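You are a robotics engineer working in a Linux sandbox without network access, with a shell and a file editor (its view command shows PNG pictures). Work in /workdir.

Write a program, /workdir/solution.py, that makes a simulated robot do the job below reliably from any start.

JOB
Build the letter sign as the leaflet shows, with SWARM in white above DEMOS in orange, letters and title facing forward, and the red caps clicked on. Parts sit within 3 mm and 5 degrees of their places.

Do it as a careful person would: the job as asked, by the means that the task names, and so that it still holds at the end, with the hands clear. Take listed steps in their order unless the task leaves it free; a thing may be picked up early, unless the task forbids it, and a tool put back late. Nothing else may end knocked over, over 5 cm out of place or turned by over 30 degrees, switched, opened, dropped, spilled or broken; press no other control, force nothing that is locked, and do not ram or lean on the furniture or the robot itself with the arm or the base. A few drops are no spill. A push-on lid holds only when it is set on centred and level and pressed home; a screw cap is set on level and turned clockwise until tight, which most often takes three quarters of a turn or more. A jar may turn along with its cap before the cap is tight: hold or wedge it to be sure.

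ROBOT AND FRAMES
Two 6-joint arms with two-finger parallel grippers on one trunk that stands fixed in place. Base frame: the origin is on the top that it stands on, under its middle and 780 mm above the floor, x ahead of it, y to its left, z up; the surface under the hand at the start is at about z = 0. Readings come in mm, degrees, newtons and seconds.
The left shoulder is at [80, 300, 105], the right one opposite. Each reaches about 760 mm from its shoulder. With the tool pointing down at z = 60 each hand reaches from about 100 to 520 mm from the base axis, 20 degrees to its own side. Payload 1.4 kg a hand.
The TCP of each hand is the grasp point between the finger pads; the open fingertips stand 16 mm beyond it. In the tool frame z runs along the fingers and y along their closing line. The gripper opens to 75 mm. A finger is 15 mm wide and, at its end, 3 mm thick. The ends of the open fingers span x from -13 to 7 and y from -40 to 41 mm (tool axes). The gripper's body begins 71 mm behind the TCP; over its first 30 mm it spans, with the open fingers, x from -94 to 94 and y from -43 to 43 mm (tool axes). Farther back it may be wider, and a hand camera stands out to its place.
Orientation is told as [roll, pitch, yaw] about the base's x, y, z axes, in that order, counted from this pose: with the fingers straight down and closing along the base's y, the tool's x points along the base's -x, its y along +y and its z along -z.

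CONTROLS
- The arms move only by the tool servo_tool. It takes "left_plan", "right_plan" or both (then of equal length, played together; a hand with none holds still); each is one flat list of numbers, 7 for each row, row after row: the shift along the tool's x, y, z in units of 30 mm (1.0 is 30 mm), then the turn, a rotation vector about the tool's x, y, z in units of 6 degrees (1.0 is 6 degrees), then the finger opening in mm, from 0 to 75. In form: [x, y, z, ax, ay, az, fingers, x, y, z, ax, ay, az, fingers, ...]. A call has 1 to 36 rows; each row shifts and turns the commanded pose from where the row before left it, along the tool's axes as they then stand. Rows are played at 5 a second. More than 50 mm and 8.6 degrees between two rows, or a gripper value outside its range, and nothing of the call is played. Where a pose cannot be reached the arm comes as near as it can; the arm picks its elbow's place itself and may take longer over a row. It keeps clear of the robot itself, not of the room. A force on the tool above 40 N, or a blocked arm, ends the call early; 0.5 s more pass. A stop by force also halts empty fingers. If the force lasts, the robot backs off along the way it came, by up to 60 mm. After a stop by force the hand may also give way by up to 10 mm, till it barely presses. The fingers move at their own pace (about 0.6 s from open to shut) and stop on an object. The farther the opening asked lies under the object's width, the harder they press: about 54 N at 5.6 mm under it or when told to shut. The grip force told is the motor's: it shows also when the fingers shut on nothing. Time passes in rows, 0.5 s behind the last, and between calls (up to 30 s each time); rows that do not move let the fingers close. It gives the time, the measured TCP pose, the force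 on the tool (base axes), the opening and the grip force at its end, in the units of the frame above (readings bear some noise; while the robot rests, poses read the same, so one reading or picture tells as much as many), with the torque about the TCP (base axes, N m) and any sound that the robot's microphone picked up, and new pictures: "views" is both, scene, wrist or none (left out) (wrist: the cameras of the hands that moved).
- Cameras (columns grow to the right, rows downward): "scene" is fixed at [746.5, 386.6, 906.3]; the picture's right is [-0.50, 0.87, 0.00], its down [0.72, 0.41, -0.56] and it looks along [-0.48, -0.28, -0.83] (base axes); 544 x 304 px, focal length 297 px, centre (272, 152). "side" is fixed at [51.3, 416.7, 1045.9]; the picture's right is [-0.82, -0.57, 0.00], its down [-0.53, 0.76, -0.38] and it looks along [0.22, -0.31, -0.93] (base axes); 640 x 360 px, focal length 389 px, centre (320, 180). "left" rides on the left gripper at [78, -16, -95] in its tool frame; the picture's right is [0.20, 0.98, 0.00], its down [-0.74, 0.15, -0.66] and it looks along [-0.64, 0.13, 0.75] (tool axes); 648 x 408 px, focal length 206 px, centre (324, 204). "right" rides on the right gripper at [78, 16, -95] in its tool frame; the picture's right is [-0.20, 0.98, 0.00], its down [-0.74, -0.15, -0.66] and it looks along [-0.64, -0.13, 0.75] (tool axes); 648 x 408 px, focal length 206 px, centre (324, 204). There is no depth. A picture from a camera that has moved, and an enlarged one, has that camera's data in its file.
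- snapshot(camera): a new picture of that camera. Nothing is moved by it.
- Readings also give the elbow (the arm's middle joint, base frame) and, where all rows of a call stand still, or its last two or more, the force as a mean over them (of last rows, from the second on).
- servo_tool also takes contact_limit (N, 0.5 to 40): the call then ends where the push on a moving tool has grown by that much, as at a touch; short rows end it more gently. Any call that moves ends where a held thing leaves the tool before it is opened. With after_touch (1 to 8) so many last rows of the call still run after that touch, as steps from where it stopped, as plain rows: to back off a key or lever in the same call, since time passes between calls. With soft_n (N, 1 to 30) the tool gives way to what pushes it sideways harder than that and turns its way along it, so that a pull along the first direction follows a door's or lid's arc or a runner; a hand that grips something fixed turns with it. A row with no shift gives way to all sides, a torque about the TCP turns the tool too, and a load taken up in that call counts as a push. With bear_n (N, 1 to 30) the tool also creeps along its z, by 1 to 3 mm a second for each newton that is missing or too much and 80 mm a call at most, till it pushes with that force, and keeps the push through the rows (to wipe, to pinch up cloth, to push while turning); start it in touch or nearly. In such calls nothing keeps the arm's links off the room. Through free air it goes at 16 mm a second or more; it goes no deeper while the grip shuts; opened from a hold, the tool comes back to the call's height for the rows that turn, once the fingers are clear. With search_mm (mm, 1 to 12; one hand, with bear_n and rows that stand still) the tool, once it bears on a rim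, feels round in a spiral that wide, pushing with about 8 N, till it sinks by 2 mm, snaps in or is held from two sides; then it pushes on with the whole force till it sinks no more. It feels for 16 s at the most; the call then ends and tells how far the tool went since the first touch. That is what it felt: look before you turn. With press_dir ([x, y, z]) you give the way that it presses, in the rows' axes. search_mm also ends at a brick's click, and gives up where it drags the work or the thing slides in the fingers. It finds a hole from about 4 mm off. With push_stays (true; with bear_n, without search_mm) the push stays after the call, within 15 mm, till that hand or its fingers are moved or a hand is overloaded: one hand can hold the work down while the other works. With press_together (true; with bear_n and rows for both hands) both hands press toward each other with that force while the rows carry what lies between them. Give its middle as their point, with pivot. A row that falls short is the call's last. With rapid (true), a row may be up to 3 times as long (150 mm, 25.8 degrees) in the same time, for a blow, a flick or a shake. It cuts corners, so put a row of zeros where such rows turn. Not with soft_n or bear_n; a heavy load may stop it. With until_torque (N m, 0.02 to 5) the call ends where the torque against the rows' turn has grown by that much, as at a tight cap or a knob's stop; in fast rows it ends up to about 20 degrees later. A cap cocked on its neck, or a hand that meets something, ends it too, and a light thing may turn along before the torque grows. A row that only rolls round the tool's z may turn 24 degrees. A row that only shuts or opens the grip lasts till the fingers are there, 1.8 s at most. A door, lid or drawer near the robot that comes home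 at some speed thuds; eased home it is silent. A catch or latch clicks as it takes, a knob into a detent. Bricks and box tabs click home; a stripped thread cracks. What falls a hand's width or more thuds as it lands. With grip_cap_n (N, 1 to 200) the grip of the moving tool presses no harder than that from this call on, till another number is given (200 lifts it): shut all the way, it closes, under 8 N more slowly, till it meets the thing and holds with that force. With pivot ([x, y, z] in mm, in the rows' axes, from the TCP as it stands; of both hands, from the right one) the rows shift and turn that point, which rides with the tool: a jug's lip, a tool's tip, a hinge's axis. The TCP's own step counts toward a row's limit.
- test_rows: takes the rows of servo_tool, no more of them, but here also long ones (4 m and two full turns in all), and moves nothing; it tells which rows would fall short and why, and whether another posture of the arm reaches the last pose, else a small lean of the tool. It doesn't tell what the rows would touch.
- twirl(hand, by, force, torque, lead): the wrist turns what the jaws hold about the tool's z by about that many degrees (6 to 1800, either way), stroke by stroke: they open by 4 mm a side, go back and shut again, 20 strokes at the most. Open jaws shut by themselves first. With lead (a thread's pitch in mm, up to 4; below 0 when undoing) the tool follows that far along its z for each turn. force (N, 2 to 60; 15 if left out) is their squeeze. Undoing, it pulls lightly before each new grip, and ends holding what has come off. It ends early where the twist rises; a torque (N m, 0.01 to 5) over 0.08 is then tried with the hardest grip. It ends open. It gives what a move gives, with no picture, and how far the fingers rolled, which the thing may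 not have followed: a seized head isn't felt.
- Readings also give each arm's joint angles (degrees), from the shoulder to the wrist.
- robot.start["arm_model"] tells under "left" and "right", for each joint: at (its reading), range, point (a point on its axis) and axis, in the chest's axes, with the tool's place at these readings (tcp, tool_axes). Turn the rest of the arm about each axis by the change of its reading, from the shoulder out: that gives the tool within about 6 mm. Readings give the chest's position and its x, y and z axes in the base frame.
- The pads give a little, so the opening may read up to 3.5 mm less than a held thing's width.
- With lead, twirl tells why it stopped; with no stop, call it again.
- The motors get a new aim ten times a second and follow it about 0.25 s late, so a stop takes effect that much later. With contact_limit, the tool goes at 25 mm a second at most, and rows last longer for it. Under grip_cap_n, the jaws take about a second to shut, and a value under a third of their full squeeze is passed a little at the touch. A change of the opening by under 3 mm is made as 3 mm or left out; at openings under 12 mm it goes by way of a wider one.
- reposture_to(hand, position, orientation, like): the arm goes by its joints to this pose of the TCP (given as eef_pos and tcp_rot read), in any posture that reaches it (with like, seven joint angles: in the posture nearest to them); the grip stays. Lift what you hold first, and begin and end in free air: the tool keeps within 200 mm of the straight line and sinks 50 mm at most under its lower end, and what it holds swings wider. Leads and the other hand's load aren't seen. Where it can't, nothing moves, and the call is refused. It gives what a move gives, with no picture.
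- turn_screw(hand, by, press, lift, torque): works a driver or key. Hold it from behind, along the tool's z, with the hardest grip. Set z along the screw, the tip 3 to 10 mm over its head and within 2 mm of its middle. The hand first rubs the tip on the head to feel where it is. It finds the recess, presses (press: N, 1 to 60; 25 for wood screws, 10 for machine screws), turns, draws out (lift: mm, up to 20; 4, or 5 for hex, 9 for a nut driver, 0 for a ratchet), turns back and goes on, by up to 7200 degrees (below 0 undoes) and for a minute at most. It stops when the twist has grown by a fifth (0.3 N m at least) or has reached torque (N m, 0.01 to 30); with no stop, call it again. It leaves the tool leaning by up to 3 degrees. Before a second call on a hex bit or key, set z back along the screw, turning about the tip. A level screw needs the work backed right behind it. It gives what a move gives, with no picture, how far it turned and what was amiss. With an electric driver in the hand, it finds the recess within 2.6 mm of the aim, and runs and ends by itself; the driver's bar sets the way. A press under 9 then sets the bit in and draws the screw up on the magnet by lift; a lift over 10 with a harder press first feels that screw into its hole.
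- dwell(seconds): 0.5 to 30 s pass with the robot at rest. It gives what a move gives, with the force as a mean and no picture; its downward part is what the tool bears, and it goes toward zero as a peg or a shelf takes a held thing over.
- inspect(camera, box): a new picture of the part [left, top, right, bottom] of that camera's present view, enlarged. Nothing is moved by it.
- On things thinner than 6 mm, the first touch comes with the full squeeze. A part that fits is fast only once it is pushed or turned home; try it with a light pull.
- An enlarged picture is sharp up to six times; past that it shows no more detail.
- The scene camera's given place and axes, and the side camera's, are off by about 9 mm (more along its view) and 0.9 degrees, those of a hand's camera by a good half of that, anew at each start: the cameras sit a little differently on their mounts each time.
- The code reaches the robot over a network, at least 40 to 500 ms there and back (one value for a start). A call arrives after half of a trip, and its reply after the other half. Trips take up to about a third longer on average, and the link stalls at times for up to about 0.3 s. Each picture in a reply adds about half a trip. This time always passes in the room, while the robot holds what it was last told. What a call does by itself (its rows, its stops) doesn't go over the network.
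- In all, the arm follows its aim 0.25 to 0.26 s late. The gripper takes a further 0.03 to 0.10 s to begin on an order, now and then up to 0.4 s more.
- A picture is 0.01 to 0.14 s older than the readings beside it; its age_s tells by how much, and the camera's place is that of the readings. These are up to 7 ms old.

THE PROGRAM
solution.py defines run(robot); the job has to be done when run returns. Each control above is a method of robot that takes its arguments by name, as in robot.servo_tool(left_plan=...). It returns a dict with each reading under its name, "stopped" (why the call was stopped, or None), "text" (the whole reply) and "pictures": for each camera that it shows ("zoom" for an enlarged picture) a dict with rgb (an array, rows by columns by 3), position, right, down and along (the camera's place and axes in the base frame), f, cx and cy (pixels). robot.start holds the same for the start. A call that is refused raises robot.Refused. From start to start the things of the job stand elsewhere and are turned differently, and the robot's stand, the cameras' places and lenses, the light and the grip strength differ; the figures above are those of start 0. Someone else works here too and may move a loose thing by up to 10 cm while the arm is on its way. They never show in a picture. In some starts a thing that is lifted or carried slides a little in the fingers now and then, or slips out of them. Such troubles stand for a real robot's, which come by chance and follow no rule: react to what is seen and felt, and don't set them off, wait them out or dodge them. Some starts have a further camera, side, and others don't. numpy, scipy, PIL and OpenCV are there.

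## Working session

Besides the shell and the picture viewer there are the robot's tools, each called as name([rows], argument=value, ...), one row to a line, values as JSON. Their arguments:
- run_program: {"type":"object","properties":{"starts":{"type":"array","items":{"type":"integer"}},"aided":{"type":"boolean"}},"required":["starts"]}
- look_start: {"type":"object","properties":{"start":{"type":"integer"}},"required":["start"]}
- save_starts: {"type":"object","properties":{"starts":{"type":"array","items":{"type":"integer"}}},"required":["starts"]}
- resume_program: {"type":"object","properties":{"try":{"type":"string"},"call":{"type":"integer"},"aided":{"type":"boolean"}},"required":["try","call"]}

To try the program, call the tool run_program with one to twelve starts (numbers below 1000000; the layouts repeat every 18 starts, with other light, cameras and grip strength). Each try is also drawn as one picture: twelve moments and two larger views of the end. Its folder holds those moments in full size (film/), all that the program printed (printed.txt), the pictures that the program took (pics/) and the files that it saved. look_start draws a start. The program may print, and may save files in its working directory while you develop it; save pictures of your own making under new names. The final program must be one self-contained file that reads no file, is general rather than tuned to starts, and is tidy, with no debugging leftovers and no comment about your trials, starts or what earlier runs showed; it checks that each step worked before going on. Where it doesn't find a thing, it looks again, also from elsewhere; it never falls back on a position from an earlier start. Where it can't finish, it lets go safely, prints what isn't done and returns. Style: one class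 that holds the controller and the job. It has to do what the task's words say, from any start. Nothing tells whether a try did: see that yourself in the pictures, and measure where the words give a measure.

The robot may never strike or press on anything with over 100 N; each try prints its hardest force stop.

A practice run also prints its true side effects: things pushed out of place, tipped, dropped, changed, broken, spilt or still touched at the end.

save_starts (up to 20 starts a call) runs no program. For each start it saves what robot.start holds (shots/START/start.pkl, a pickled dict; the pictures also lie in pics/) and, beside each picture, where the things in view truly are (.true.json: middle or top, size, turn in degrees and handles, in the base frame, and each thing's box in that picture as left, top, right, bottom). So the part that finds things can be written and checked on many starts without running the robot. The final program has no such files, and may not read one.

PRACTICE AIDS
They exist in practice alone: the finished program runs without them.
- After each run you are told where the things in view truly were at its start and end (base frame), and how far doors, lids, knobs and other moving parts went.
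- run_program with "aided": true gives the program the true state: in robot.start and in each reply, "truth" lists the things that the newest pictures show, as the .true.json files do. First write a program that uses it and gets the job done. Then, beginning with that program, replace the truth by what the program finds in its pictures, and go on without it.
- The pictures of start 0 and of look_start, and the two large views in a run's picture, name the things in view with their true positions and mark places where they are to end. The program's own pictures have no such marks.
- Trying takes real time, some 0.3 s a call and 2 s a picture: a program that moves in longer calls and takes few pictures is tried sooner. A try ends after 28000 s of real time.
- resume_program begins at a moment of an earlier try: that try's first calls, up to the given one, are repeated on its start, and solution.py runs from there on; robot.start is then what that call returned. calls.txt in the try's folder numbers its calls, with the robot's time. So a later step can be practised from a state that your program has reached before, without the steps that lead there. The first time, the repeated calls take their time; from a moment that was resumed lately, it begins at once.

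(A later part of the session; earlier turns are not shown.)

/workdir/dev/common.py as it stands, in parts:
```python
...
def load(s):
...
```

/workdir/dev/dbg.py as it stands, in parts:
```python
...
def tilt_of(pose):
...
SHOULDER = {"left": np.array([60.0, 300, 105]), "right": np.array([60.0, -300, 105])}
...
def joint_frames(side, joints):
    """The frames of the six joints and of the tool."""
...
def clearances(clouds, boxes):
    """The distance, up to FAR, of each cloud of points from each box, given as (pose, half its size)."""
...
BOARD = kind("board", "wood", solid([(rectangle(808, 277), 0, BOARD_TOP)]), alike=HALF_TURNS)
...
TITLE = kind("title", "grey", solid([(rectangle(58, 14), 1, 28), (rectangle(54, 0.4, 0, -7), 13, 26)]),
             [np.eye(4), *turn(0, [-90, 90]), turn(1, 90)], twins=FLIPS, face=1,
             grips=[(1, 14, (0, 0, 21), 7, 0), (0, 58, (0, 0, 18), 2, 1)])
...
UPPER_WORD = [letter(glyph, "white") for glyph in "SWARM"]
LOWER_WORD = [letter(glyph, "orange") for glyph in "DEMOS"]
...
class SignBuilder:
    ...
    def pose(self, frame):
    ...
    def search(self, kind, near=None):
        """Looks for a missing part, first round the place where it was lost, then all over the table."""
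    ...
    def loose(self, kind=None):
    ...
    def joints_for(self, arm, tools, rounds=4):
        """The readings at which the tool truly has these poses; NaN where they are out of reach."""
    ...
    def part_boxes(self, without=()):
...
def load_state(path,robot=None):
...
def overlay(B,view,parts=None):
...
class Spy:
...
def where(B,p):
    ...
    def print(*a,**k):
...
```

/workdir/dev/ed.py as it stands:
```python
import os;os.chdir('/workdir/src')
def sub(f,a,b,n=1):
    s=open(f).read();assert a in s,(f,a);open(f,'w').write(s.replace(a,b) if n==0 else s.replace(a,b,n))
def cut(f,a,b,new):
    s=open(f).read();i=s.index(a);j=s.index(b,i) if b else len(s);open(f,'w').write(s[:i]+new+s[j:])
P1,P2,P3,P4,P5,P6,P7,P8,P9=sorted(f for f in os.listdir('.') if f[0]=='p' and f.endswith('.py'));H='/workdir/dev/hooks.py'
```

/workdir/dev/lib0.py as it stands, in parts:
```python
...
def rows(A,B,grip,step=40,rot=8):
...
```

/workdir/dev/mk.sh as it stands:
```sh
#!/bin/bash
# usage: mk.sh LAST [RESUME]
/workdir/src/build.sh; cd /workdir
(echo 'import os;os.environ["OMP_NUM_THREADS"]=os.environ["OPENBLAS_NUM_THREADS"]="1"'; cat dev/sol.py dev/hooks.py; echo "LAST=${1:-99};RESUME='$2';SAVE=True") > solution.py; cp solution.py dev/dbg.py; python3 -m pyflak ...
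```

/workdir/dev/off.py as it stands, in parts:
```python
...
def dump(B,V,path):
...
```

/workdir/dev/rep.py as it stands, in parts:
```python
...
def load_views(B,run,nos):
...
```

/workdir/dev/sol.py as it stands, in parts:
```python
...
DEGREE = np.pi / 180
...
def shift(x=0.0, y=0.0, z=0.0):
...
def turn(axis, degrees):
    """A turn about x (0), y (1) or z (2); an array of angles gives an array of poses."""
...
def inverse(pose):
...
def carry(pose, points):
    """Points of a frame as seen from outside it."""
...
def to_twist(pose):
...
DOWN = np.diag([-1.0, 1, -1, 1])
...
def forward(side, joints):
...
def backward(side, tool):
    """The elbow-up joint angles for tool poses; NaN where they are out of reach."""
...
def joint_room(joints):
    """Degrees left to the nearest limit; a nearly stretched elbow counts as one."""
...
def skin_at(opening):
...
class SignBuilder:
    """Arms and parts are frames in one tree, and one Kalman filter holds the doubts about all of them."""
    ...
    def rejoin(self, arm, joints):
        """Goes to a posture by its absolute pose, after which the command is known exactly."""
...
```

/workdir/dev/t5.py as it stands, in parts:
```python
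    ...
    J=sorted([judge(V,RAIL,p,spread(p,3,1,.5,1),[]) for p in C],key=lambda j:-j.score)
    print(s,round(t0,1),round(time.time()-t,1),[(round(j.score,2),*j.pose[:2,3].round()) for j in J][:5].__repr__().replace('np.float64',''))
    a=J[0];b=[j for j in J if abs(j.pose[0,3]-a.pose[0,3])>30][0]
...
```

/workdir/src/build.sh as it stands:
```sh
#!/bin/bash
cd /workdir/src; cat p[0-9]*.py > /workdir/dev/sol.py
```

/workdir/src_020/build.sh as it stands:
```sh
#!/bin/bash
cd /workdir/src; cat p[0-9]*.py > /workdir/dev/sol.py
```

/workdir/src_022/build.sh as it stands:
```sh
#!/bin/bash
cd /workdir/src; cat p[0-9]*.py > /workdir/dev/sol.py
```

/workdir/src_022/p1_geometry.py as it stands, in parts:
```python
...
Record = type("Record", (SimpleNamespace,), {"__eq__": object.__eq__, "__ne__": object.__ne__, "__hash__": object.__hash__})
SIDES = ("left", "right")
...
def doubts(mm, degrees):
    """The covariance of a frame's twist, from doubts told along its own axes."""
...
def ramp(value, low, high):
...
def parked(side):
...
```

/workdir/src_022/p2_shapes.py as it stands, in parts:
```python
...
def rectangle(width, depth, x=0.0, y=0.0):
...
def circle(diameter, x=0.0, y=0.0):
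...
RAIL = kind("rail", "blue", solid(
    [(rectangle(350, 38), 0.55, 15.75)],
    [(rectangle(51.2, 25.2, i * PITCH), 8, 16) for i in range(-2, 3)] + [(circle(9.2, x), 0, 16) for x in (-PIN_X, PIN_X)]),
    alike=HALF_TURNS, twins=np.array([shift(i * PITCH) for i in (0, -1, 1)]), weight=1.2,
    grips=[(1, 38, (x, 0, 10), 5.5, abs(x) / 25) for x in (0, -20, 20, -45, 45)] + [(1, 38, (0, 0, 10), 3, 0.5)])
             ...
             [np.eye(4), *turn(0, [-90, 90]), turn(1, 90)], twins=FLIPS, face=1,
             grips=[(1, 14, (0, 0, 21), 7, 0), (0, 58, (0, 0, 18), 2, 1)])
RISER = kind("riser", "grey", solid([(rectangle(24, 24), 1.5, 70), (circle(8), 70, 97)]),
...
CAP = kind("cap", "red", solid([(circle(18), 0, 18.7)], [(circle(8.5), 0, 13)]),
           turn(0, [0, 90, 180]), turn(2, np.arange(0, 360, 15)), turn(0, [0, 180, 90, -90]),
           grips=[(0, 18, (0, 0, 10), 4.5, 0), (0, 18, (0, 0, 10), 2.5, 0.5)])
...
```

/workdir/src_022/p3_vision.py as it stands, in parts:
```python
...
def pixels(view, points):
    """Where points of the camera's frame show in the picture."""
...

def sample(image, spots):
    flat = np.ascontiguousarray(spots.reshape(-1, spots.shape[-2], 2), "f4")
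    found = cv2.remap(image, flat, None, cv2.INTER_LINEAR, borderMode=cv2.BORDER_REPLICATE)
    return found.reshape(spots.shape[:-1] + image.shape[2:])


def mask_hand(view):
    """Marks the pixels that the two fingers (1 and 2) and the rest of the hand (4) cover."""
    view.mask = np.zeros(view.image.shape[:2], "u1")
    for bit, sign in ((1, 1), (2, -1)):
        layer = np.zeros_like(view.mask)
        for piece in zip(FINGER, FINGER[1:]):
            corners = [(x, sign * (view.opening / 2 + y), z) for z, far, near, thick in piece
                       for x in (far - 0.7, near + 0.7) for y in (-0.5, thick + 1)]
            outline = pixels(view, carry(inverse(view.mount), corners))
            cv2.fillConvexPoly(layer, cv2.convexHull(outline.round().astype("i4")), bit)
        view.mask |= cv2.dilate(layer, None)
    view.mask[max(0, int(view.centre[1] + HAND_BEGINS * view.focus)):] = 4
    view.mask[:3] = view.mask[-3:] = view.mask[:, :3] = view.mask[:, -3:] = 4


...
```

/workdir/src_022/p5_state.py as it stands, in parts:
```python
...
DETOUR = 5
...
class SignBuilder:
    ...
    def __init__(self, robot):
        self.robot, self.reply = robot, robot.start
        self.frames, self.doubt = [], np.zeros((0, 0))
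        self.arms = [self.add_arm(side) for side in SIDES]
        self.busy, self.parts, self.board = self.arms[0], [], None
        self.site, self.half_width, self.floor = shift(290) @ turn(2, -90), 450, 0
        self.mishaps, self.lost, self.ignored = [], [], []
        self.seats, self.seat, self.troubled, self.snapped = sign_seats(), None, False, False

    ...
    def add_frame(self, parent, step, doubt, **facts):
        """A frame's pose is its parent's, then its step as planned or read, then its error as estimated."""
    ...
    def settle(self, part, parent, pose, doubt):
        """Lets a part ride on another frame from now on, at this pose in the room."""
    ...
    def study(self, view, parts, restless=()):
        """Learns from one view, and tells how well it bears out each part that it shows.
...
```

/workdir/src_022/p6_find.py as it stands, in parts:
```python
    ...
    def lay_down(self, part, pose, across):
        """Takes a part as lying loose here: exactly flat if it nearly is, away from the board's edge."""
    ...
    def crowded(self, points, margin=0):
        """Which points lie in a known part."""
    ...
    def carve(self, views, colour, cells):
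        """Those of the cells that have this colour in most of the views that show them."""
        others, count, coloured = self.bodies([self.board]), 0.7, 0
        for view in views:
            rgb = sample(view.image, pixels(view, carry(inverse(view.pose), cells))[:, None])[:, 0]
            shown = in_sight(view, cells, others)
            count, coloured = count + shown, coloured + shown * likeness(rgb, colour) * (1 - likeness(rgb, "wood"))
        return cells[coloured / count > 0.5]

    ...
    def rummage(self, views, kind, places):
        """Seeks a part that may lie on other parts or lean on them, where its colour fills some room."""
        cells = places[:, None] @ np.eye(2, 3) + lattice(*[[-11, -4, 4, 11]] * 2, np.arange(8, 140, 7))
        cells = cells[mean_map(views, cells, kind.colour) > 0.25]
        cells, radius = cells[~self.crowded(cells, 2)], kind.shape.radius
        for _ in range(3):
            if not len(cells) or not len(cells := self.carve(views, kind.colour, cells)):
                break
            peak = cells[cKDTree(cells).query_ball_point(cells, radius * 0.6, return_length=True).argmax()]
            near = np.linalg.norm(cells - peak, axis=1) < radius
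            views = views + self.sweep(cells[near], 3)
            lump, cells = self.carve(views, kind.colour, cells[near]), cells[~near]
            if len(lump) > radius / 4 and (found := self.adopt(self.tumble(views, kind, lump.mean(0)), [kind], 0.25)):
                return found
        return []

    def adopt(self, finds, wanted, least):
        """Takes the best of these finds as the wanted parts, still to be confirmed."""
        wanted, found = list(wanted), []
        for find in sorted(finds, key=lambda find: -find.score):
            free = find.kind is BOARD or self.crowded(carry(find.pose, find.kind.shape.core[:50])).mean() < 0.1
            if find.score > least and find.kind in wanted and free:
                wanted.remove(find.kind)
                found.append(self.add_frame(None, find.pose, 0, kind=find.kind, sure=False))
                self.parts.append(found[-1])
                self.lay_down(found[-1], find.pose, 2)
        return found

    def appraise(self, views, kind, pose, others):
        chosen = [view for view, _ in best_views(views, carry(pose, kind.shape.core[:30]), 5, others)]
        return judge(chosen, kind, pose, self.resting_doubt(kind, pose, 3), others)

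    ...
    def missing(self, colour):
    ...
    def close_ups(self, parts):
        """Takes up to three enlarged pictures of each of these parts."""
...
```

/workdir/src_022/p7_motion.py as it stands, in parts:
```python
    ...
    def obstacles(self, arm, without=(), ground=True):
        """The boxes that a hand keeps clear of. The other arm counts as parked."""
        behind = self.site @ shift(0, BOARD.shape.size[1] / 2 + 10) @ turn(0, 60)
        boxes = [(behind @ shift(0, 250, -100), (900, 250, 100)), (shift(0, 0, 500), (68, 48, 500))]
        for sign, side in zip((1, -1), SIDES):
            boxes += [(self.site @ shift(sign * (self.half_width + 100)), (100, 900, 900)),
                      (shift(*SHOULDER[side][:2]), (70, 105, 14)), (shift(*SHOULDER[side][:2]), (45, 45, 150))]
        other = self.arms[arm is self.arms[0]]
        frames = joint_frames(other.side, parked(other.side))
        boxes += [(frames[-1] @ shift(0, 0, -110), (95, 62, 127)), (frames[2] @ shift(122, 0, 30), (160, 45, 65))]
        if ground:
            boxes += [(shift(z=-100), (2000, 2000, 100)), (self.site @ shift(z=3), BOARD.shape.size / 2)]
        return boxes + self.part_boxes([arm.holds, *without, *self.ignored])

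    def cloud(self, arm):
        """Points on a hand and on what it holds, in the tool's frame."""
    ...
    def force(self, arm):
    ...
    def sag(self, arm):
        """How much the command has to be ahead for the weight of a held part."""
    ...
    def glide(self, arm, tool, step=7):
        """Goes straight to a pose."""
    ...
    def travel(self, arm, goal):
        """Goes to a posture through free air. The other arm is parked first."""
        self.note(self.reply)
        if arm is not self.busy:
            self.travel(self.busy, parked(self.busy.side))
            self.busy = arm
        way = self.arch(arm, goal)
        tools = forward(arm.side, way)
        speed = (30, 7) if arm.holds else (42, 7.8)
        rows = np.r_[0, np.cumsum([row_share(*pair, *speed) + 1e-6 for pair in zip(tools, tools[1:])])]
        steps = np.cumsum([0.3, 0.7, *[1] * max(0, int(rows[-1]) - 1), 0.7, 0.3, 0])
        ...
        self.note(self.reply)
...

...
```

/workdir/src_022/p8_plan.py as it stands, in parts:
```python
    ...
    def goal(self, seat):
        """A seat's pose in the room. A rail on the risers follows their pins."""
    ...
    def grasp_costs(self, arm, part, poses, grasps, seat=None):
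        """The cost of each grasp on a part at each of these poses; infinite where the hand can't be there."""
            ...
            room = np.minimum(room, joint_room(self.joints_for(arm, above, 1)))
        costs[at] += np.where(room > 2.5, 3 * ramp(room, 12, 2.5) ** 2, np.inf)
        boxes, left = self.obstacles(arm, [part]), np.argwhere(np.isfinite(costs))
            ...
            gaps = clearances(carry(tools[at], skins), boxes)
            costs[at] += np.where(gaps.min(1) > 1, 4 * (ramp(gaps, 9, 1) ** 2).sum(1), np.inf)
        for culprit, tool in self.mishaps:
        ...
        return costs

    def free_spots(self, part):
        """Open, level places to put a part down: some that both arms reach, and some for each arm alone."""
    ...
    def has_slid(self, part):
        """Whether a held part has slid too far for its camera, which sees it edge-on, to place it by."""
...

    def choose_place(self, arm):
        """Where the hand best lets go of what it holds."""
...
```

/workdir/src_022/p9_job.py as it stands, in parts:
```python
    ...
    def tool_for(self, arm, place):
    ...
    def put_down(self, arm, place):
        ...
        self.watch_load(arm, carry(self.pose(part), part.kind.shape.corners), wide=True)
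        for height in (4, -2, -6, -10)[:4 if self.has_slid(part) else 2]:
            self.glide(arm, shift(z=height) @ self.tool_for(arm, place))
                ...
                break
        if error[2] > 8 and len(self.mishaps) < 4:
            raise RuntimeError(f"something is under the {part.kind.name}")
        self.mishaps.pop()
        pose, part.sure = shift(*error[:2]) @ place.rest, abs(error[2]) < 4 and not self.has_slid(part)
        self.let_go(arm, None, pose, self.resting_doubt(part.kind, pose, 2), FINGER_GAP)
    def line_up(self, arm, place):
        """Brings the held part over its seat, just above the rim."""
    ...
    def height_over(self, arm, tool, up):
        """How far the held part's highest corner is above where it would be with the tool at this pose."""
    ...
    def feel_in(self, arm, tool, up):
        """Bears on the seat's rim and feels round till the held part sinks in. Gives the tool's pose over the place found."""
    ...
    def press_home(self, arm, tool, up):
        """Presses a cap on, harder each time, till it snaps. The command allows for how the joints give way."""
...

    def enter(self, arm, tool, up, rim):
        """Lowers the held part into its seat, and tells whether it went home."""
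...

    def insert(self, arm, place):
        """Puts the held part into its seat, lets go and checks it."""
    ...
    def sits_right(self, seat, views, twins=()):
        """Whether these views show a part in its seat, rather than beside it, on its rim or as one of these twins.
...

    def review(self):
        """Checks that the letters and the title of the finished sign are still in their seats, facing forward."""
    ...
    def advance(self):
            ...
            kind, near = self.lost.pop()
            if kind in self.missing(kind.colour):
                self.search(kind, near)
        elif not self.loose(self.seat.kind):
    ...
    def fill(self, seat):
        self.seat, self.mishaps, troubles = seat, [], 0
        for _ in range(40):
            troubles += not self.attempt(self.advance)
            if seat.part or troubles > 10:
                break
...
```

```bash
cd /workdir/dev; cat > x3.py <<'E'

def run(robot):
    B=SignBuilder(robot);arm=B.arms[1];B.rejoin(arm,np.array([0,-10,20,-20,0,0.]));out=[];f=open('log.txt','w')
    rng=np.random.default_rng(1);n=0
    while n<700:
        r,a=rng.uniform(60,230),rng.uniform(-70,70);z=rng.uniform(15,90)
        lean=rng.uniform(0,50)*rng.uniform(0,1)**.5
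        tool=shift(60+r*np.cos(a*DEGREE),-300+r*np.sin(a*DEGREE),z)@turn(2,rng.uniform(0,360))@turn(0,lean)@turn(2,rng.uniform(0,360))@DOWN
        q=backward('right',tool)
        if not joint_room(q)>2.5: continue
        if carry(tool,skin_at(40))[:,2].min()<-1: continue
        n+=1;rows=[];aim=arm.aim
        for p in forward('right',np.linspace(arm.command,q,5)[1:]):
            t=to_twist(inverse(aim)@p);aim=p;rows+=[*t[:3]/30,*t[3:]/DEGREE/6,40]
        try: t=robot.test_rows(right_plan=[float(x) for x in rows])['text']
        except robot.Refused as e: t='REF'+str(e)
        out.append((q,t))
    import pickle;pickle.dump(out,open('out.pkl','wb'))
E
cat sol.py x3.py > ../solution.py
```

```text
(no output)
```

run_program(starts=[13], aided=true)

```text
start 13: the program ran to its end; ended at 249 s after 701 calls; force stops 0; side effects: none; picture: runs/023_start13/film.png
truly, at the start (base frame, mm): sign base middle [281.0, -18.0, 28.0], turned -90.0 degrees; title block middle [314.0, -245.0, 20.0], turned -130.0 degrees; letter rail middle [394.0, -18.0, 14.0], turned -90.0 degrees; letter rail middle [463.0, -18.0, 14.0], turned -90.0 degrees; square riser middle [457.0, -268.0, 55.0], turned -90.0 degrees; square riser middle [457.0, -343.0, 55.0], turned -90.0 degrees; sign letter s middle [316.0, -317.0, 32.0], turned 93.0 degrees; sign letter w middle [464.0, 202.0, 32.0], turned 74.0 degrees; sign letter a middle [382.0, -268.0, 32.0], turned -90.0 degrees; sign letter r middle [215.0, 222.0, 32.0], turned 114.0 degrees; sign letter m middle [382.0, 312.0, 32.0], turned -90.0 degrees; sign letter d middle [317.0, 227.0, 32.0], turned -90.0 degrees; sign letter e middle [377.0, -350.0, 32.0], turned 122.0 degrees; sign letter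 m middle [292.0, 306.0, 32.0], turned -93.0 degrees; sign letter o middle [168.0, -266.0, 12.0], turned 98.0 degrees; sign letter s middle [380.0, 245.0, 32.0], turned 6.0 degrees
truly, at the end (base frame, mm): sign base middle [281.0, -18.0, 28.0], turned -90.0 degrees; title block middle [314.0, -245.0, 20.0], turned -130.0 degrees; letter rail middle [394.0, -18.0, 14.0], turned -90.0 degrees; letter rail middle [463.0, -18.0, 14.0], turned -90.0 degrees; square riser middle [457.0, -268.0, 55.0], turned -90.0 degrees; square riser middle [457.0, -343.0, 55.0], turned -90.0 degrees; sign letter s middle [316.0, -317.0, 32.0], turned 93.0 degrees; sign letter w middle [464.0, 202.0, 32.0], turned 74.0 degrees; sign letter a middle [382.0, -268.0, 32.0], turned -90.0 degrees; sign letter r middle [215.0, 222.0, 32.0], turned 114.0 degrees; sign letter m middle [382.0, 312.0, 32.0], turned -90.0 degrees; sign letter d middle [317.0, 227.0, 32.0], turned -90.0 degrees; sign letter e middle [377.0, -350.0, 32.0], turned 122.0 degrees; sign letter m middle [292.0, 306.0, 32.0], turned -93.0 degrees; sign letter o middle [168.0, -266.0, 12.0], turned 98.0 degrees; sign letter s middle [380.0, 245.0, 32.0], turned 6.0 degrees
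```

```bash
cd /workdir/dev; ./mk.sh 99; python3 - <<'E'
import pickle,re,collections
o=pickle.load(open('/workdir/runs/023_start13/out.pkl','rb'))
c=collections.Counter(re.sub(r'-?[\d.]+','#',t)[:420] for q,t in o)
for k,v in c.most_common(7): print(v,repr(k))
print([t for q,t in o if 'short' in t or 'itself' in t][1][:700])
E
```

```text
409 'every row is in reach'
102 "right hand would fall short: row # (row #: the arm would meet the robot's body; short by # mm and # degrees; no clear posture reaches the last pose from here; it does with the tool turned by [#, #, #] degrees about the base axes)"
98 "right hand would fall short: row #, # (row #: the arm would meet the robot's body; short by # mm and # degrees; no clear posture reaches the last pose from here)"
61 "right hand would fall short: row # (row #: the arm would meet the robot's body; short by # mm and # degrees; no clear posture reaches the last pose from here)"
28 "right hand would fall short: row #, # (row #: the arm would meet the robot's body; short by # mm and # degrees; no clear posture reaches the last pose from here; it does with the tool turned by [#, #, #] degrees about the base axes)"
2 "right hand would fall short: row #, #, # (row #: the arm would meet the robot's body; short by # mm and # degrees; no clear posture reaches the last pose from here)"
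right hand would fall short: row 4 (row 4: the arm would meet the robot's body; short by 39.0 mm and 33.0 degrees; no clear posture reaches the last pose from here)
```

```bash
cd /workdir/dev; cat > t17.py <<'E'
from dbg import *
import re
from scipy.optimize import minimize
o=pickle.load(open('/workdir/runs/023_start13/out.pkl','rb'))
Q=np.array([q for q,t in o]);bad=np.array(['short' in t for q,t in o]);sh=np.array([float(re.search(r'short by ([\d.]+)',t)[1]) if 'short' in t else 0 for q,t in o])
F=joint_frames('right',Q);T=F[-1];P=carry(T,skin_at(40))
def rep(name,d):
    ths=np.sort(d);err=np.array([((d<t)!=bad).sum() for t in ths]);t=ths[err.argmin()];print(name,'err',err.min(),'th',round(t,1),'bad max',np.percentile(d[bad],[90,97,100]).round(),'good min',np.percentile(d[~bad],[0,3,10]).round())
rep('col',clearances(P,[(shift(60,-300),(45,45,150))]).min(1))
for h in (40,70,105,150,200):
    rad=np.hypot(P[...,0]-60,P[...,1]+300);rep(f'cyl{h}',np.hypot(rad,(P[...,2]-h).clip(0)).min(1))
rep('plate',clearances(P,[(shift(60,-300),(70,105,14))]).min(1))
L=carry(inverse(F[1]),np.zeros((1,3)));U=np.einsum('nij,npj->npi',inverse(F[1])[:,:3,:3],P)+inverse(F[1])[:,None,:3,3]
rep('upper',np.linalg.norm(U-U[...,2:].clip(0,264)*[0,0,1],axis=2).min(1))
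for i in range(6): rep(f'q{i}',Q[:,i]);rep(f'-q{i}',-Q[:,i])
E
python3 t17.py
```

```text
col err 56 th 11.9 bad max [11. 30. 30.] good min [-23.  -2.  15.]
cyl40 err 64 th 92.4 bad max [ 97. 106. 117.] good min [51. 82. 96.]
cyl70 err 53 th 85.0 bad max [ 83.  91. 115.] good min [44. 71. 88.]
cyl105 err 53 th 71.0 bad max [ 70.  81. 115.] good min [32. 56. 75.]
cyl150 err 69 th 62.0 bad max [ 66.  78. 115.] good min [ 7. 43. 66.]
cyl200 err 71 th 62.6 bad max [ 66.  78. 115.] good min [ 2. 43. 64.]
plate err 164 th 29.7 bad max [30. 30. 30.] good min [-4. 17. 30.]
upper err 62 th 51.8 bad max [51. 63. 98.] good min [ 3. 34. 53.]
q0 err 272 th -74.5 bad max [ 69. 102. 144.] good min [-90. -74. -60.]
-q0 err 272 th -71.8 bad max [ 73.  86. 126.] good min [-92. -71. -56.]
q1 err 137 th -29.8 bad max [-17.  -7.   3.] good min [-63. -37. -30.]
-q1 err 291 th -27.3 bad max [56. 65. 84.] good min [-27. -17.  -7.]
q2 err 291 th 10.9 bad max [66. 70. 76.] good min [11. 21. 28.]
-q2 err 127 th -51.6 bad max [-49. -46. -41.] good min [-72. -61. -55.]
q3 err 291 th -63.0 bad max [-8. -6. -5.] good min [-63. -49. -41.]
-q3 err 244 th 14.6 bad max [32. 42. 54.] good min [ 5.  9. 15.]
q4 err 290 th -35.3 bad max [17. 28. 40.] good min [-44. -28. -17.]
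-q4 err 287 th -23.8 bad max [18. 29. 44.] good min [-43. -24. -15.]
q5 err 288 th -112.6 bad max [ 87. 110. 115.] good min [-115. -106.  -86.]
-q5 err 286 th -112.5 bad max [ 86. 107. 115.] good min [-114. -103.  -83.]
```

```bash
cd /workdir/dev; cat >> t17.py <<'E'
print('---')
rad=np.hypot(P[...,0]-60,P[...,1]+300);up=np.linalg.norm(U-U[...,2:].clip(0,264)*[0,0,1],axis=2)
S=skin_at(40);groups={'finger':S[:,2]>-59,'body':(S[:,2]<=-59)&(S[:,0]<=12)&(S[:,2]>-100),'cam':(S[:,0]>20),'back':S[:,2]<-140}
for g,m in groups.items():
    for h in (70,105,140): rep(f'{g} cyl{h}',np.hypot(rad,(P[...,2]-h).clip(0))[:,m].min(1))
    rep(g+' up',up[:,m].min(1))
best=[]
for h in (60,80,100,120):
  d=np.hypot(rad,(P[...,2]-h).clip(0)).min(1)
  for t in range(55,100,2):
    for u in range(20,70,2): best.append((int((((d<t)|(up.min(1)<u))!=bad).sum()),h,t,u))
print(sorted(best)[:5])
for half in ((45,45,150),(55,55,120),(60,60,100),(50,50,130),(40,40,130)):
    d=clearances(P,[(shift(60,-300),half)]).min(1);print(half,[(int(a),round(bad[(d>=a)&(d<a+5)].mean(),2),int(((d>=a)&(d<a+5)).sum())) for a in range(-5,31,5)])
E
python3 t17.py | sed -n '/---/,$p' | sed 's/np.float64//g'
```

```text
---
finger cyl70 err 69 th 87.2 bad max [106. 140. 162.] good min [54. 86. 98.]
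finger cyl105 err 68 th 80.8 bad max [105. 139. 158.] good min [54. 82. 90.]
finger cyl140 err 72 th 78.7 bad max [105. 139. 158.] good min [54. 79. 89.]
finger up err 80 th 61.4 bad max [ 95. 121. 141.] good min [46. 65. 76.]
body cyl70 err 72 th 95.6 bad max [109. 134. 156.] good min [ 69.  90. 102.]
body cyl105 err 66 th 82.0 bad max [101. 127. 149.] good min [60. 83. 90.]
body cyl140 err 69 th 80.0 bad max [101. 126. 147.] good min [59. 77. 88.]
body up err 66 th 62.3 bad max [ 83. 107. 130.] good min [43. 63. 72.]
cam cyl70 err 156 th 105.3 bad max [132. 151. 185.] good min [44. 74. 95.]
cam cyl105 err 154 th 83.6 bad max [117. 136. 183.] good min [32. 56. 76.]
cam cyl140 err 152 th 97.6 bad max [110. 131. 183.] good min [16. 45. 68.]
cam up err 172 th 82.7 bad max [103. 123. 165.] good min [ 3. 34. 54.]
back cyl70 err 114 th 168.8 bad max [180. 194. 207.] good min [100. 137. 158.]
back cyl105 err 101 th 143.4 bad max [153. 172. 189.] good min [ 79. 113. 135.]
back cyl140 err 96 th 122.2 bad max [134. 158. 175.] good min [ 61.  95. 117.]
back up err 85 th 116.6 bad max [119. 143. 154.] good min [ 62.  96. 113.]
[(49, 80, 83, 20), (49, 80, 83, 22), (49, 80, 83, 24), (49, 80, 83, 26), (49, 80, 83, 28)]
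(45, 45, 150) [(-5, (0.8), 45), (0, (0.91), 22), (5, (0.71), 34), (10, (0.38), 24), (15, (0.25), 32), (20, (0.11), 9), (25, (0.11), 19), (30, (0.03), 327)]
(55, 55, 120) [(-5, (0.85), 46), (0, (0.66), 29), (5, (0.55), 20), (10, (0.2), 25), (15, (0.29), 24), (20, (0.19), 26), (25, (0.17), 30), (30, (0.02), 300)]
(60, 60, 100) [(-5, (0.87), 38), (0, (0.68), 28), (5, (0.56), 32), (10, (0.35), 23), (15, (0.46), 28), (20, (0.25), 24), (25, (0.18), 33), (30, (0.02), 310)]
(50, 50, 130) [(-5, (0.93), 28), (0, (0.8), 35), (5, (0.62), 21), (10, (0.38), 26), (15, (0.28), 18), (20, (0.18), 28), (25, (0.27), 22), (30, (0.02), 318)]
(40, 40, 130) [(-5, (0.9), 40), (0, (0.84), 43), (5, (0.88), 26), (10, (0.89), 27), (15, (0.63), 27), (20, (0.43), 21), (25, (0.3), 20), (30, (0.04), 367)]
```

```bash
cd /workdir/dev; cat > t18.py <<'E'
from dbg import *
for run,kind in (('022_start11/state1',TITLE),('022_start12/state9',UPPER_WORD[3]),('022_start13/state9',LOWER_WORD[3])):
    B,_=load_state(f'/workdir/runs/{run}.pkl');p=B.loose(kind)[0];print(run,where(B,p),[B.pose(a.links[0].parent)[:3,3].round() for a in B.arms])
    g=kind.grasps;rows=[]
    for arm in B.arms:
      for al in kind.alike:
        T=B.pose(p)@al@g.poses;lean=180-tilt_of(T);q=B.joints_for(arm,T,2);room=joint_room(q)
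        r2=np.minimum(joint_room(B.joints_for(arm,shift(z=20)@T,1)),joint_room(B.joints_for(arm,T@shift(z=-30),1)))
        C=carry(T,skin_at(g.widths+10));sh=SHOULDER[arm.side]
        for i in np.flatnonzero((lean<70)&(room>0)):
            c=C[i:i+1];rows.append((arm.side[0],g.widths[i],g.costs[i],round(lean[i]),'dir',round(np.degrees(np.arctan2(T[i,1,2],T[i,0,2]))),'room',round(room[i]),round(r2[i]),'gnd',round(c[...,2].min(),1),'board',round(clearances(c,[(B.site@shift(z=3),BOARD.shape.size/2)]).min()),'col',round(clearances(c,[(shift(*sh[:2]),(45,45,150))]).min()),'plate',round(clearances(c,[(shift(*sh[:2]),(70,105,14))]).min()),'parts',round(clearances(c,B.part_boxes([p])).min())))
    for r in [r for r in rows if r[10]>-1.5 and r[14]>5][:26]: print('  ',*r)
E
python3 t18.py
```

```text
022_start11/state1 title@[ 141 -259    7] yaw92 tilt90 [array([ 52., 301., 103.]), array([  64., -296.,  103.])]
   r 58 1 36 dir -178 room 21 14 gnd 1.6 board -1 col 14 plate 1 parts -7
022_start12/state9 wR@[177 305  13] yaw-91 tilt89 [array([ 71., 311., 103.]), array([  80., -292.,  101.])]
   l 50.0 1.8 7 dir 179 room 30 22 gnd 10.7 board 18 col 11 plate 30 parts 1
   l 50.0 1.8 13 dir 179 room 27 20 gnd 10.1 board 15 col 23 plate 30 parts -3
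   l 50.0 1.8 19 dir 179 room 24 17 gnd 9.4 board 13 col 30 plate 30 parts -3
   l 50.0 1.8 25 dir 179 room 21 14 gnd 8.8 board 11 col 30 plate 30 parts -3
   l 50.0 1.8 31 dir 179 room 18 11 gnd 8.3 board 9 col 30 plate 30 parts -9
   l 50.0 1.8 37 dir 179 room 15 8 gnd 7.7 board 3 col 30 plate 30 parts -11
022_start13/state9 oO@[ 174 -262   13] yaw98 tilt89 [array([ 66., 303., 105.]), array([  76., -297.,  101.])]
   r 50.0 1.8 7 dir -172 room 31 24 gnd 10.8 board 14 col 7 plate 30 parts 13
   r 50.0 1.8 13 dir -172 room 29 21 gnd 10.2 board 13 col 19 plate 30 parts 5
   r 50.0 1.8 19 dir -172 room 26 19 gnd 9.5 board 12 col 30 plate 30 parts -2
   r 50.0 1.8 25 dir -172 room 23 16 gnd 8.9 board 10 col 30 plate 30 parts -3
   r 50.0 1.8 31 dir -172 room 20 13 gnd 8.3 board 8 col 30 plate 30 parts -3
   r 50.0 1.8 37 dir -172 room 17 10 gnd 7.8 board 3 col 30 plate 30 parts -4
   r 50.0 1.8 7 dir -172 room 31 24 gnd 10.8 board 14 col 7 plate 30 parts 13
   r 50.0 1.8 13 dir -172 room 29 21 gnd 10.2 board 13 col 19 plate 30 parts 5
   r 50.0 1.8 19 dir -172 room 26 19 gnd 9.5 board 12 col 30 plate 30 parts -2
   r 50.0 1.8 25 dir -172 room 23 16 gnd 8.9 board 10 col 30 plate 30 parts -3
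   r 50.0 1.8 31 dir -172 room 20 13 gnd 8.3 board 8 col 30 plate 30 parts -3
   r 50.0 1.8 37 dir -172 room 17 10 gnd 7.8 board 3 col 30 plate 30 parts -4
```

```bash
cd /workdir/dev; cat > t19.py <<'E'
from rep import *
ims=[]
for run,no in (('022_start11',(117,89,93,101)),):
    B,_=load_state(f'/workdir/runs/{run}/state1.pkl')
    for v in load_views(B,run,[83,88,92,117]):
        B.study(v,B.parts);im=overlay(B,v,B.loose(TITLE));S=B.pose(B.arms[1].links[0].parent)@shift(z=-105);S=shift(*S[:2,3])
        for z,c in ((0,(255,0,0)),(14,(255,255,0))):
            r=np.c_[rectangle(140,210),np.full(4,z)];pts=np.vstack([np.linspace(r[i],r[(i+1)%4],40) for i in range(4)])
            L=carry(inverse(v.pose)@S,pts)
            for p in pixels(v,L[L[:,2]>10]): cv2.circle(im,(int(p[0]),int(p[1])),1,c,-1)
        ims.append(im[...,::-1])
cv2.imwrite('/workdir/v/a.png',np.vstack([np.hstack(ims[:2]),np.hstack(ims[2:])]))
E
python3 t19.py
```

```text
(no output)
```

View /workdir/v/a.png

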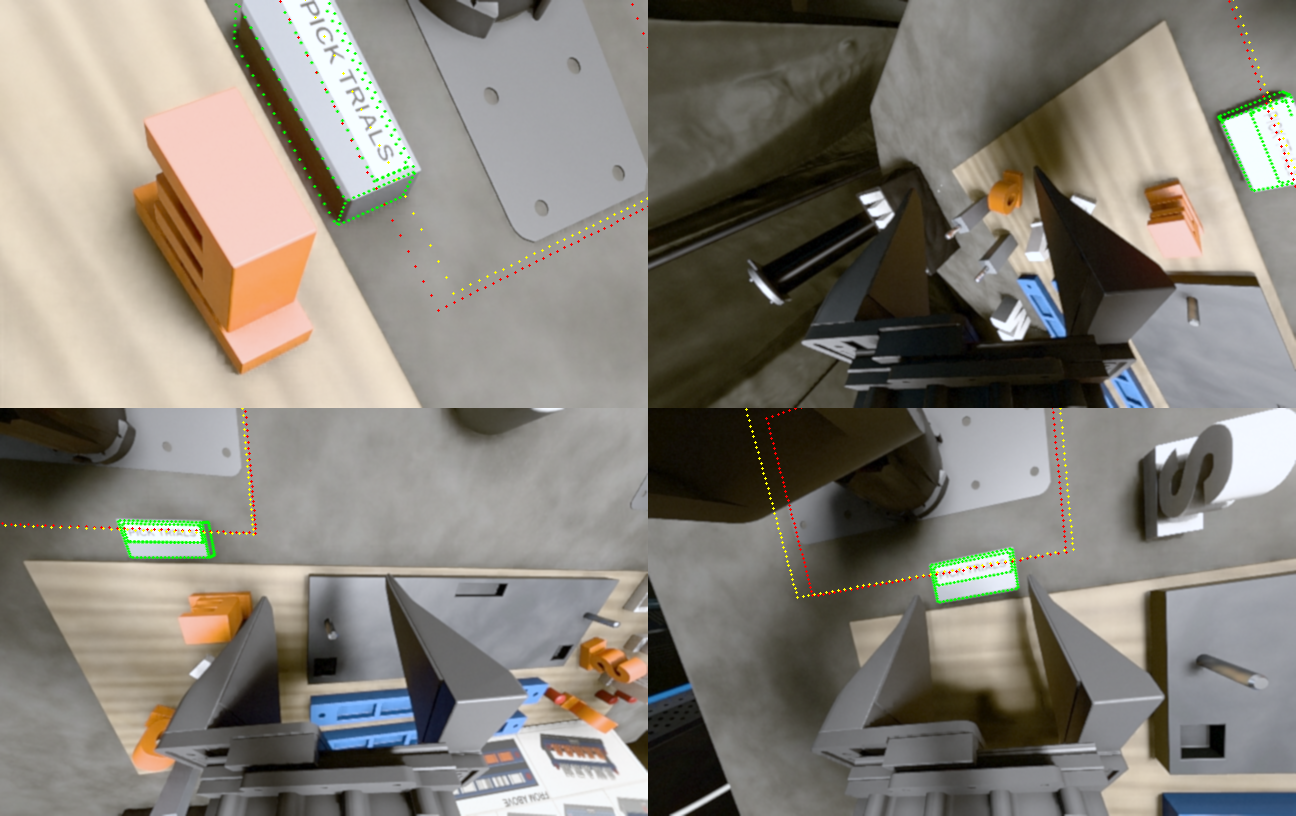

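```bash
cd /workdir/dev; cat > e_.py <<'E'
from ed import *
# sampling of any size
cut(P3,"def sample(","def mask_hand",'''def sample(image, spots):
    count = spots.size // 2
    rows = np.resize(spots.astype("f4", copy=False), (count // 512 + 1, 512, 2))
    found = cv2.remap(image, rows, None, cv2.INTER_LINEAR, borderMode=cv2.BORDER_REPLICATE)
    return found.reshape(-1, *image.shape[2:])[:count].reshape(spots.shape[:-1] + image.shape[2:])


''')
sub(P6,"cells))[:, None])[:, 0]","cells)))")
# the arms' feet
cut(P7,"        for sign, side in zip((1, -1), SIDES):","        if ground:",'''        for sign, each in zip((1, -1), self.arms):
            foot = shift(*self.pose(each.links[0].parent)[:2, 3])
            boxes += [(self.site @ shift(sign * (self.half_width + 100)), (100, 900, 900)), (foot, (40, 105, 4)), (foot, (50, 50, 140))]
        other = self.arms[arm is self.arms[0]]
        frames = joint_frames(other.side, parked(other.side))
        boxes += [(frames[-1] @ shift(0, 0, -110), (95, 62, 127)), (frames[2] @ shift(122, 0, 30), (160, 45, 65))]
''')
sub(P2,"(0, 58, (0, 0, 18), 2, 1)])","(0, 58, (0, 0, 18), 2, 1), (0, 58, (0, 0, 11), 1, 1.5)])")
# command drift
sub(P7,'''        if arm is not self.busy:
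            self.travel(self.busy, parked(self.busy.side))
            self.busy = arm
''','''        if arm is not self.busy:
            self.travel(self.busy, parked(self.busy.side))
        if arm is not self.busy or np.linalg.norm(arm.lead) > 3:
            self.busy = arm
            self.rejoin(arm, arm.joints + self.sag(arm))
''')
# leeway
sub(P8,"np.where(room > 2.5, 3 *","np.where(room > 2.5 - self.leeway / 3, 3 *")
sub(P8,"np.where(gaps.min(1) > 1, 4 * (ramp(gaps, 9, 1) ** 2).sum(1), np.inf)","np.where(gaps.min(1) > 1 - self.leeway, ((9 - gaps).clip(0) ** 2).sum(1) / 16, np.inf)")
sub(P9,'''        self.seat, self.mishaps, troubles = seat, [], 0
        for _ in range(40):
''','''        """Works at a seat till it is filled. With each trouble, the hand may come a little closer to things."""
        self.seat, self.mishaps, troubles = seat, [], 0
        for _ in range(50):
            self.leeway = min(troubles * 0.7, 3)
''')
sub(P9,"troubles > 10","troubles > 12")
sub(P5,"self.mishaps, self.lost, self.ignored = [], [], []","self.mishaps, self.lost, self.ignored, self.phantoms, self.leeway = [], [], [], [], 0")
# last resort for a held part
cut(P8,"    def choose_place(",None,'''    def last_places(self, arm):
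        """Places to let go with the fingers straight down, however the part lies in them."""
        tools = np.array([shift(*spot) @ yaw @ DOWN for spot in self.free_spots(arm.holds) for yaw in turn(2, np.arange(0, 360, 30))])
        tools[:, 2, 3] += self.cloud(arm)[:, 2].max() + 3
        return [Record(seat=None, pose=pose, rest=pose, cost=200) for pose in tools @ arm.holds.step @ arm.holds.error]

    def choose_place(self, arm):
        """Where the hand best lets go of what it holds."""
        grasp = Record(poses=inverse(arm.holds.step @ arm.holds.error)[None], widths=np.array([arm.width]), costs=np.zeros(1))
        offers = [(np.inf, None)]
        for detours in (False, True):
            places = self.places(arm.holds, detours)[0] + (self.last_places(arm) if detours else [])
            for group in ([place for place in places if place.seat], [place for place in places if not place.seat]):
                if group and not (group[0].seat and self.has_slid(arm.holds)):
                    costs = self.grasp_costs(arm, arm.holds, np.array([place.pose for place in group]), grasp, group[0].seat)
                    offers += [(cost + place.cost, place) for cost, place in zip(costs[:, 0], group)]
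            cost, place = min(offers, key=lambda offer: offer[0])
            if cost < DETOUR + 3:
                break
        if place is None:
            raise RuntimeError(f"there is no place to put the {arm.holds.kind.name}")
        return place
''')
cut(P9,"        for height in (4, -2, -6, -10)[:4","        if error[2] > 8",'''        for height in (4, -2, -6, -10):
            self.glide(arm, shift(z=height) @ self.tool_for(arm, place))
            error = (self.pose(part) - place.pose)[:3, 3]
            if error[2] > height + 7 or (height < 0 and error[2] < 3 and not self.has_slid(part)):
                break
''')
sub(P9,"abs(error[2]) < 4 and not self.has_slid(part)","abs(error[2]) < 4 and place.cost < 200 and not self.has_slid(part)")
# entering
cut(P9,"    def enter(","    def insert(",'''    def enter(self, arm, tool, up, rim, feel):
        """Lowers the held part into its seat, and tells whether it went home. feel: feel for the seat if it sticks."""
        self.snapped = False
        for height in ([rim - 9] if rim > 14 else []) + [-1.5]:
            limit = max(height, 0) + min(3.5, rim / 2)
            self.glide(arm, shift(*up * height) @ tool, 4)
            if self.height_over(arm, tool, up) > limit and self.force(arm) < 5:
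                self.glide(arm, shift(*up * (height - 3.5)) @ tool, 4)
            if self.height_over(arm, tool, up) > limit and feel and arm.holds.kind is not RAIL:
                tool = self.feel_in(arm, tool, up)
            if self.height_over(arm, tool, up) > limit and not self.snapped:
                return False
        return arm.holds.kind is not CAP or self.press_home(arm, tool, up)

''')
sub(P9,'''        for _ in range(3):
            tool, up, rim = self.line_up(arm, place)
            if self.enter(arm, tool, up, rim):''','''        for feel in (False, part.kind is CAP, True):
            tool, up, rim = self.line_up(arm, place)
            if self.enter(arm, tool, up, rim, feel):''')
# a part that fell into its seat
sub(P9,"    def review(self):",'''    def fell_in(self, seat):
        """Whether a part that was lost over its seat lies in it or on it. A cap there is still loose."""
        part, lost = self.add_part(seat.kind, self.goal(seat), sure=True), list(self.lost)
        self.settle(part, seat.on.part, self.goal(seat), doubts(0.5, 30 / seat.kind.shape.radius))
        seat.part = part
        if self.sits_right(seat, self.close_ups([part])[0], seat.kind.twins[1:2]) and seat.kind is CAP:
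            seat.part = None
            self.settle(part, None, self.pose(part), doubts(1, 3))
        self.lost = lost
        return part in self.parts

    def review(self):''')
sub(P9,'''            if kind in self.missing(kind.colour):
                self.search(kind, near)''','''            over_seat = kind is self.seat.kind and near is not None and np.hypot(*(near - self.goal(self.seat)[:3, 3])[:2]) < 25
            if kind in self.missing(kind.colour) and not (over_seat and self.fell_in(self.seat)):
                self.search(kind, near)''')
# phantoms
cut(P6,"    def adopt(","    def appraise(",'''    def add_part(self, kind, pose, sure):
        self.parts.append(self.add_frame(None, pose, 0, kind=kind, sure=sure, strikes=0 if sure else 2))
        return self.parts[-1]

    def plausible(self, find):
        """Whether a find lies in free room before the leaflet, and not where a false one did."""
        middle = carry(find.pose, find.kind.shape.middle)
        return (carry(inverse(self.site), middle)[1] < BOARD.shape.size[1] / 2 + 5
                and self.crowded(carry(find.pose, find.kind.shape.core[:50])).mean() < 0.1
                and not any(kind is find.kind and np.linalg.norm(place - middle) < 12 for kind, place in self.phantoms))

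    def adopt(self, finds, wanted, least):
        """Takes the best of these finds as the wanted parts, still to be confirmed."""
        wanted, found = list(wanted), []
        for find in sorted(finds, key=lambda find: -find.score):
            if find.score > least and find.kind in wanted and (self.board is None or self.plausible(find)):
                wanted.remove(find.kind)
                found.append(self.add_part(find.kind, find.pose, sure=False))
                self.lay_down(found[-1], find.pose, 2)
        return found

''')
E
python3 e_.py; ./mk.sh 99; grep -n "sure" ../src/p*.py | cut -c1-170
```

```text
../src/p1_geometry.py:4:calibrate the arms. Then the parts are moved in the leaflet's order. Each is measured before the grip,
../src/p5_state.py:96:    def measure(self, view, part, slack=CERTAIN, wander=CERTAIN):
../src/p5_state.py:112:    def fuse(self, measures):
../src/p5_state.py:113:        """Learns from the measures that agree with each other."""
../src/p5_state.py:114:        if not measures:
../src/p5_state.py:116:        levers, informations = (np.array([getattr(m, name) for m in measures]) for name in ("lever", "information"))
../src/p5_state.py:117:        twists, pulls = np.array([m.twist for m in measures]), np.array([m.pull for m in measures])
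../src/p5_state.py:118:        weights = trust = ramp(np.array([m.support for m in measures]), 0.25, 0.5)
../src/p5_state.py:132:        measures, moves = {part: measure for part in parts if (measure := self.measure(view, part))}, {}
../src/p5_state.py:133:        to_beat = {part: measure.support + 0.06 for part, measure in measures.items()}
../src/p5_state.py:136:            moved = part in measures and self.measure(view, part, slack)
../src/p5_state.py:138:                measures[part], to_beat[part], moves[part] = moved, moved.support, (part.error, slack)
../src/p5_state.py:143:        self.fuse(list(measures.values()))
../src/p5_state.py:145:        return {part: measure.support for part, measure in measures.items()}
../src/p5_state.py:151:            self.doubt, measures = 0.85 * self.doubt + 0.15 * start, []
../src/p5_state.py:155:                    measures.append(self.measure(view, part, wander=WANDER))
../src/p5_state.py:156:                    if measures[-1]:
../src/p5_state.py:157:                        measures[-1].lever[:, view.arm.tool.slot] = 0
../src/p5_state.py:159:            self.fuse([m for m in measures if m])
../src/p6_find.py:118:    def add_part(self, kind, pose, sure):
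../src/p6_find.py:119:        self.parts.append(self.add_frame(None, pose, 0, kind=kind, sure=sure, strikes=0 if sure else 2))
../src/p6_find.py:135:                found.append(self.add_part(find.kind, find.pose, sure=False))
../src/p6_find.py:156:            part.kind, part.sure = best.kind, True
../src/p6_find.py:204:        self.confirm([part for part in self.parts if not part.sure])
../src/p6_find.py:225:        self.board.sure, pose = True, self.pose(self.board)
../src/p6_find.py:284:        base.sure = True
../src/p8_plan.py:132:                part.sure = False
../src/p9_job.py:34:                part.sure = False
../src/p9_job.py:45:            part.sure = False
../src/p9_job.py:49:            part.sure = False
../src/p9_job.py:96:        pose, part.sure = shift(*error[:2]) @ place.rest, abs(error[2]) < 4 and place.cost < 200 and not self.has_slid(part)
../src/p9_job.py:113:                base.sure = False
../src/p9_job.py:210:        part, lost = self.add_part(seat.kind, self.goal(seat), sure=True), list(self.lost)
../src/p9_job.py:232:        unsure, loaded = [part for part in self.loose() if not part.sure], self.loaded()
../src/p9_job.py:233:        if not self.seats[0].part.sure:
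../src/p9_job.py:238:        elif unsure:
../src/p9_job.py:239:            self.confirm(unsure)
```

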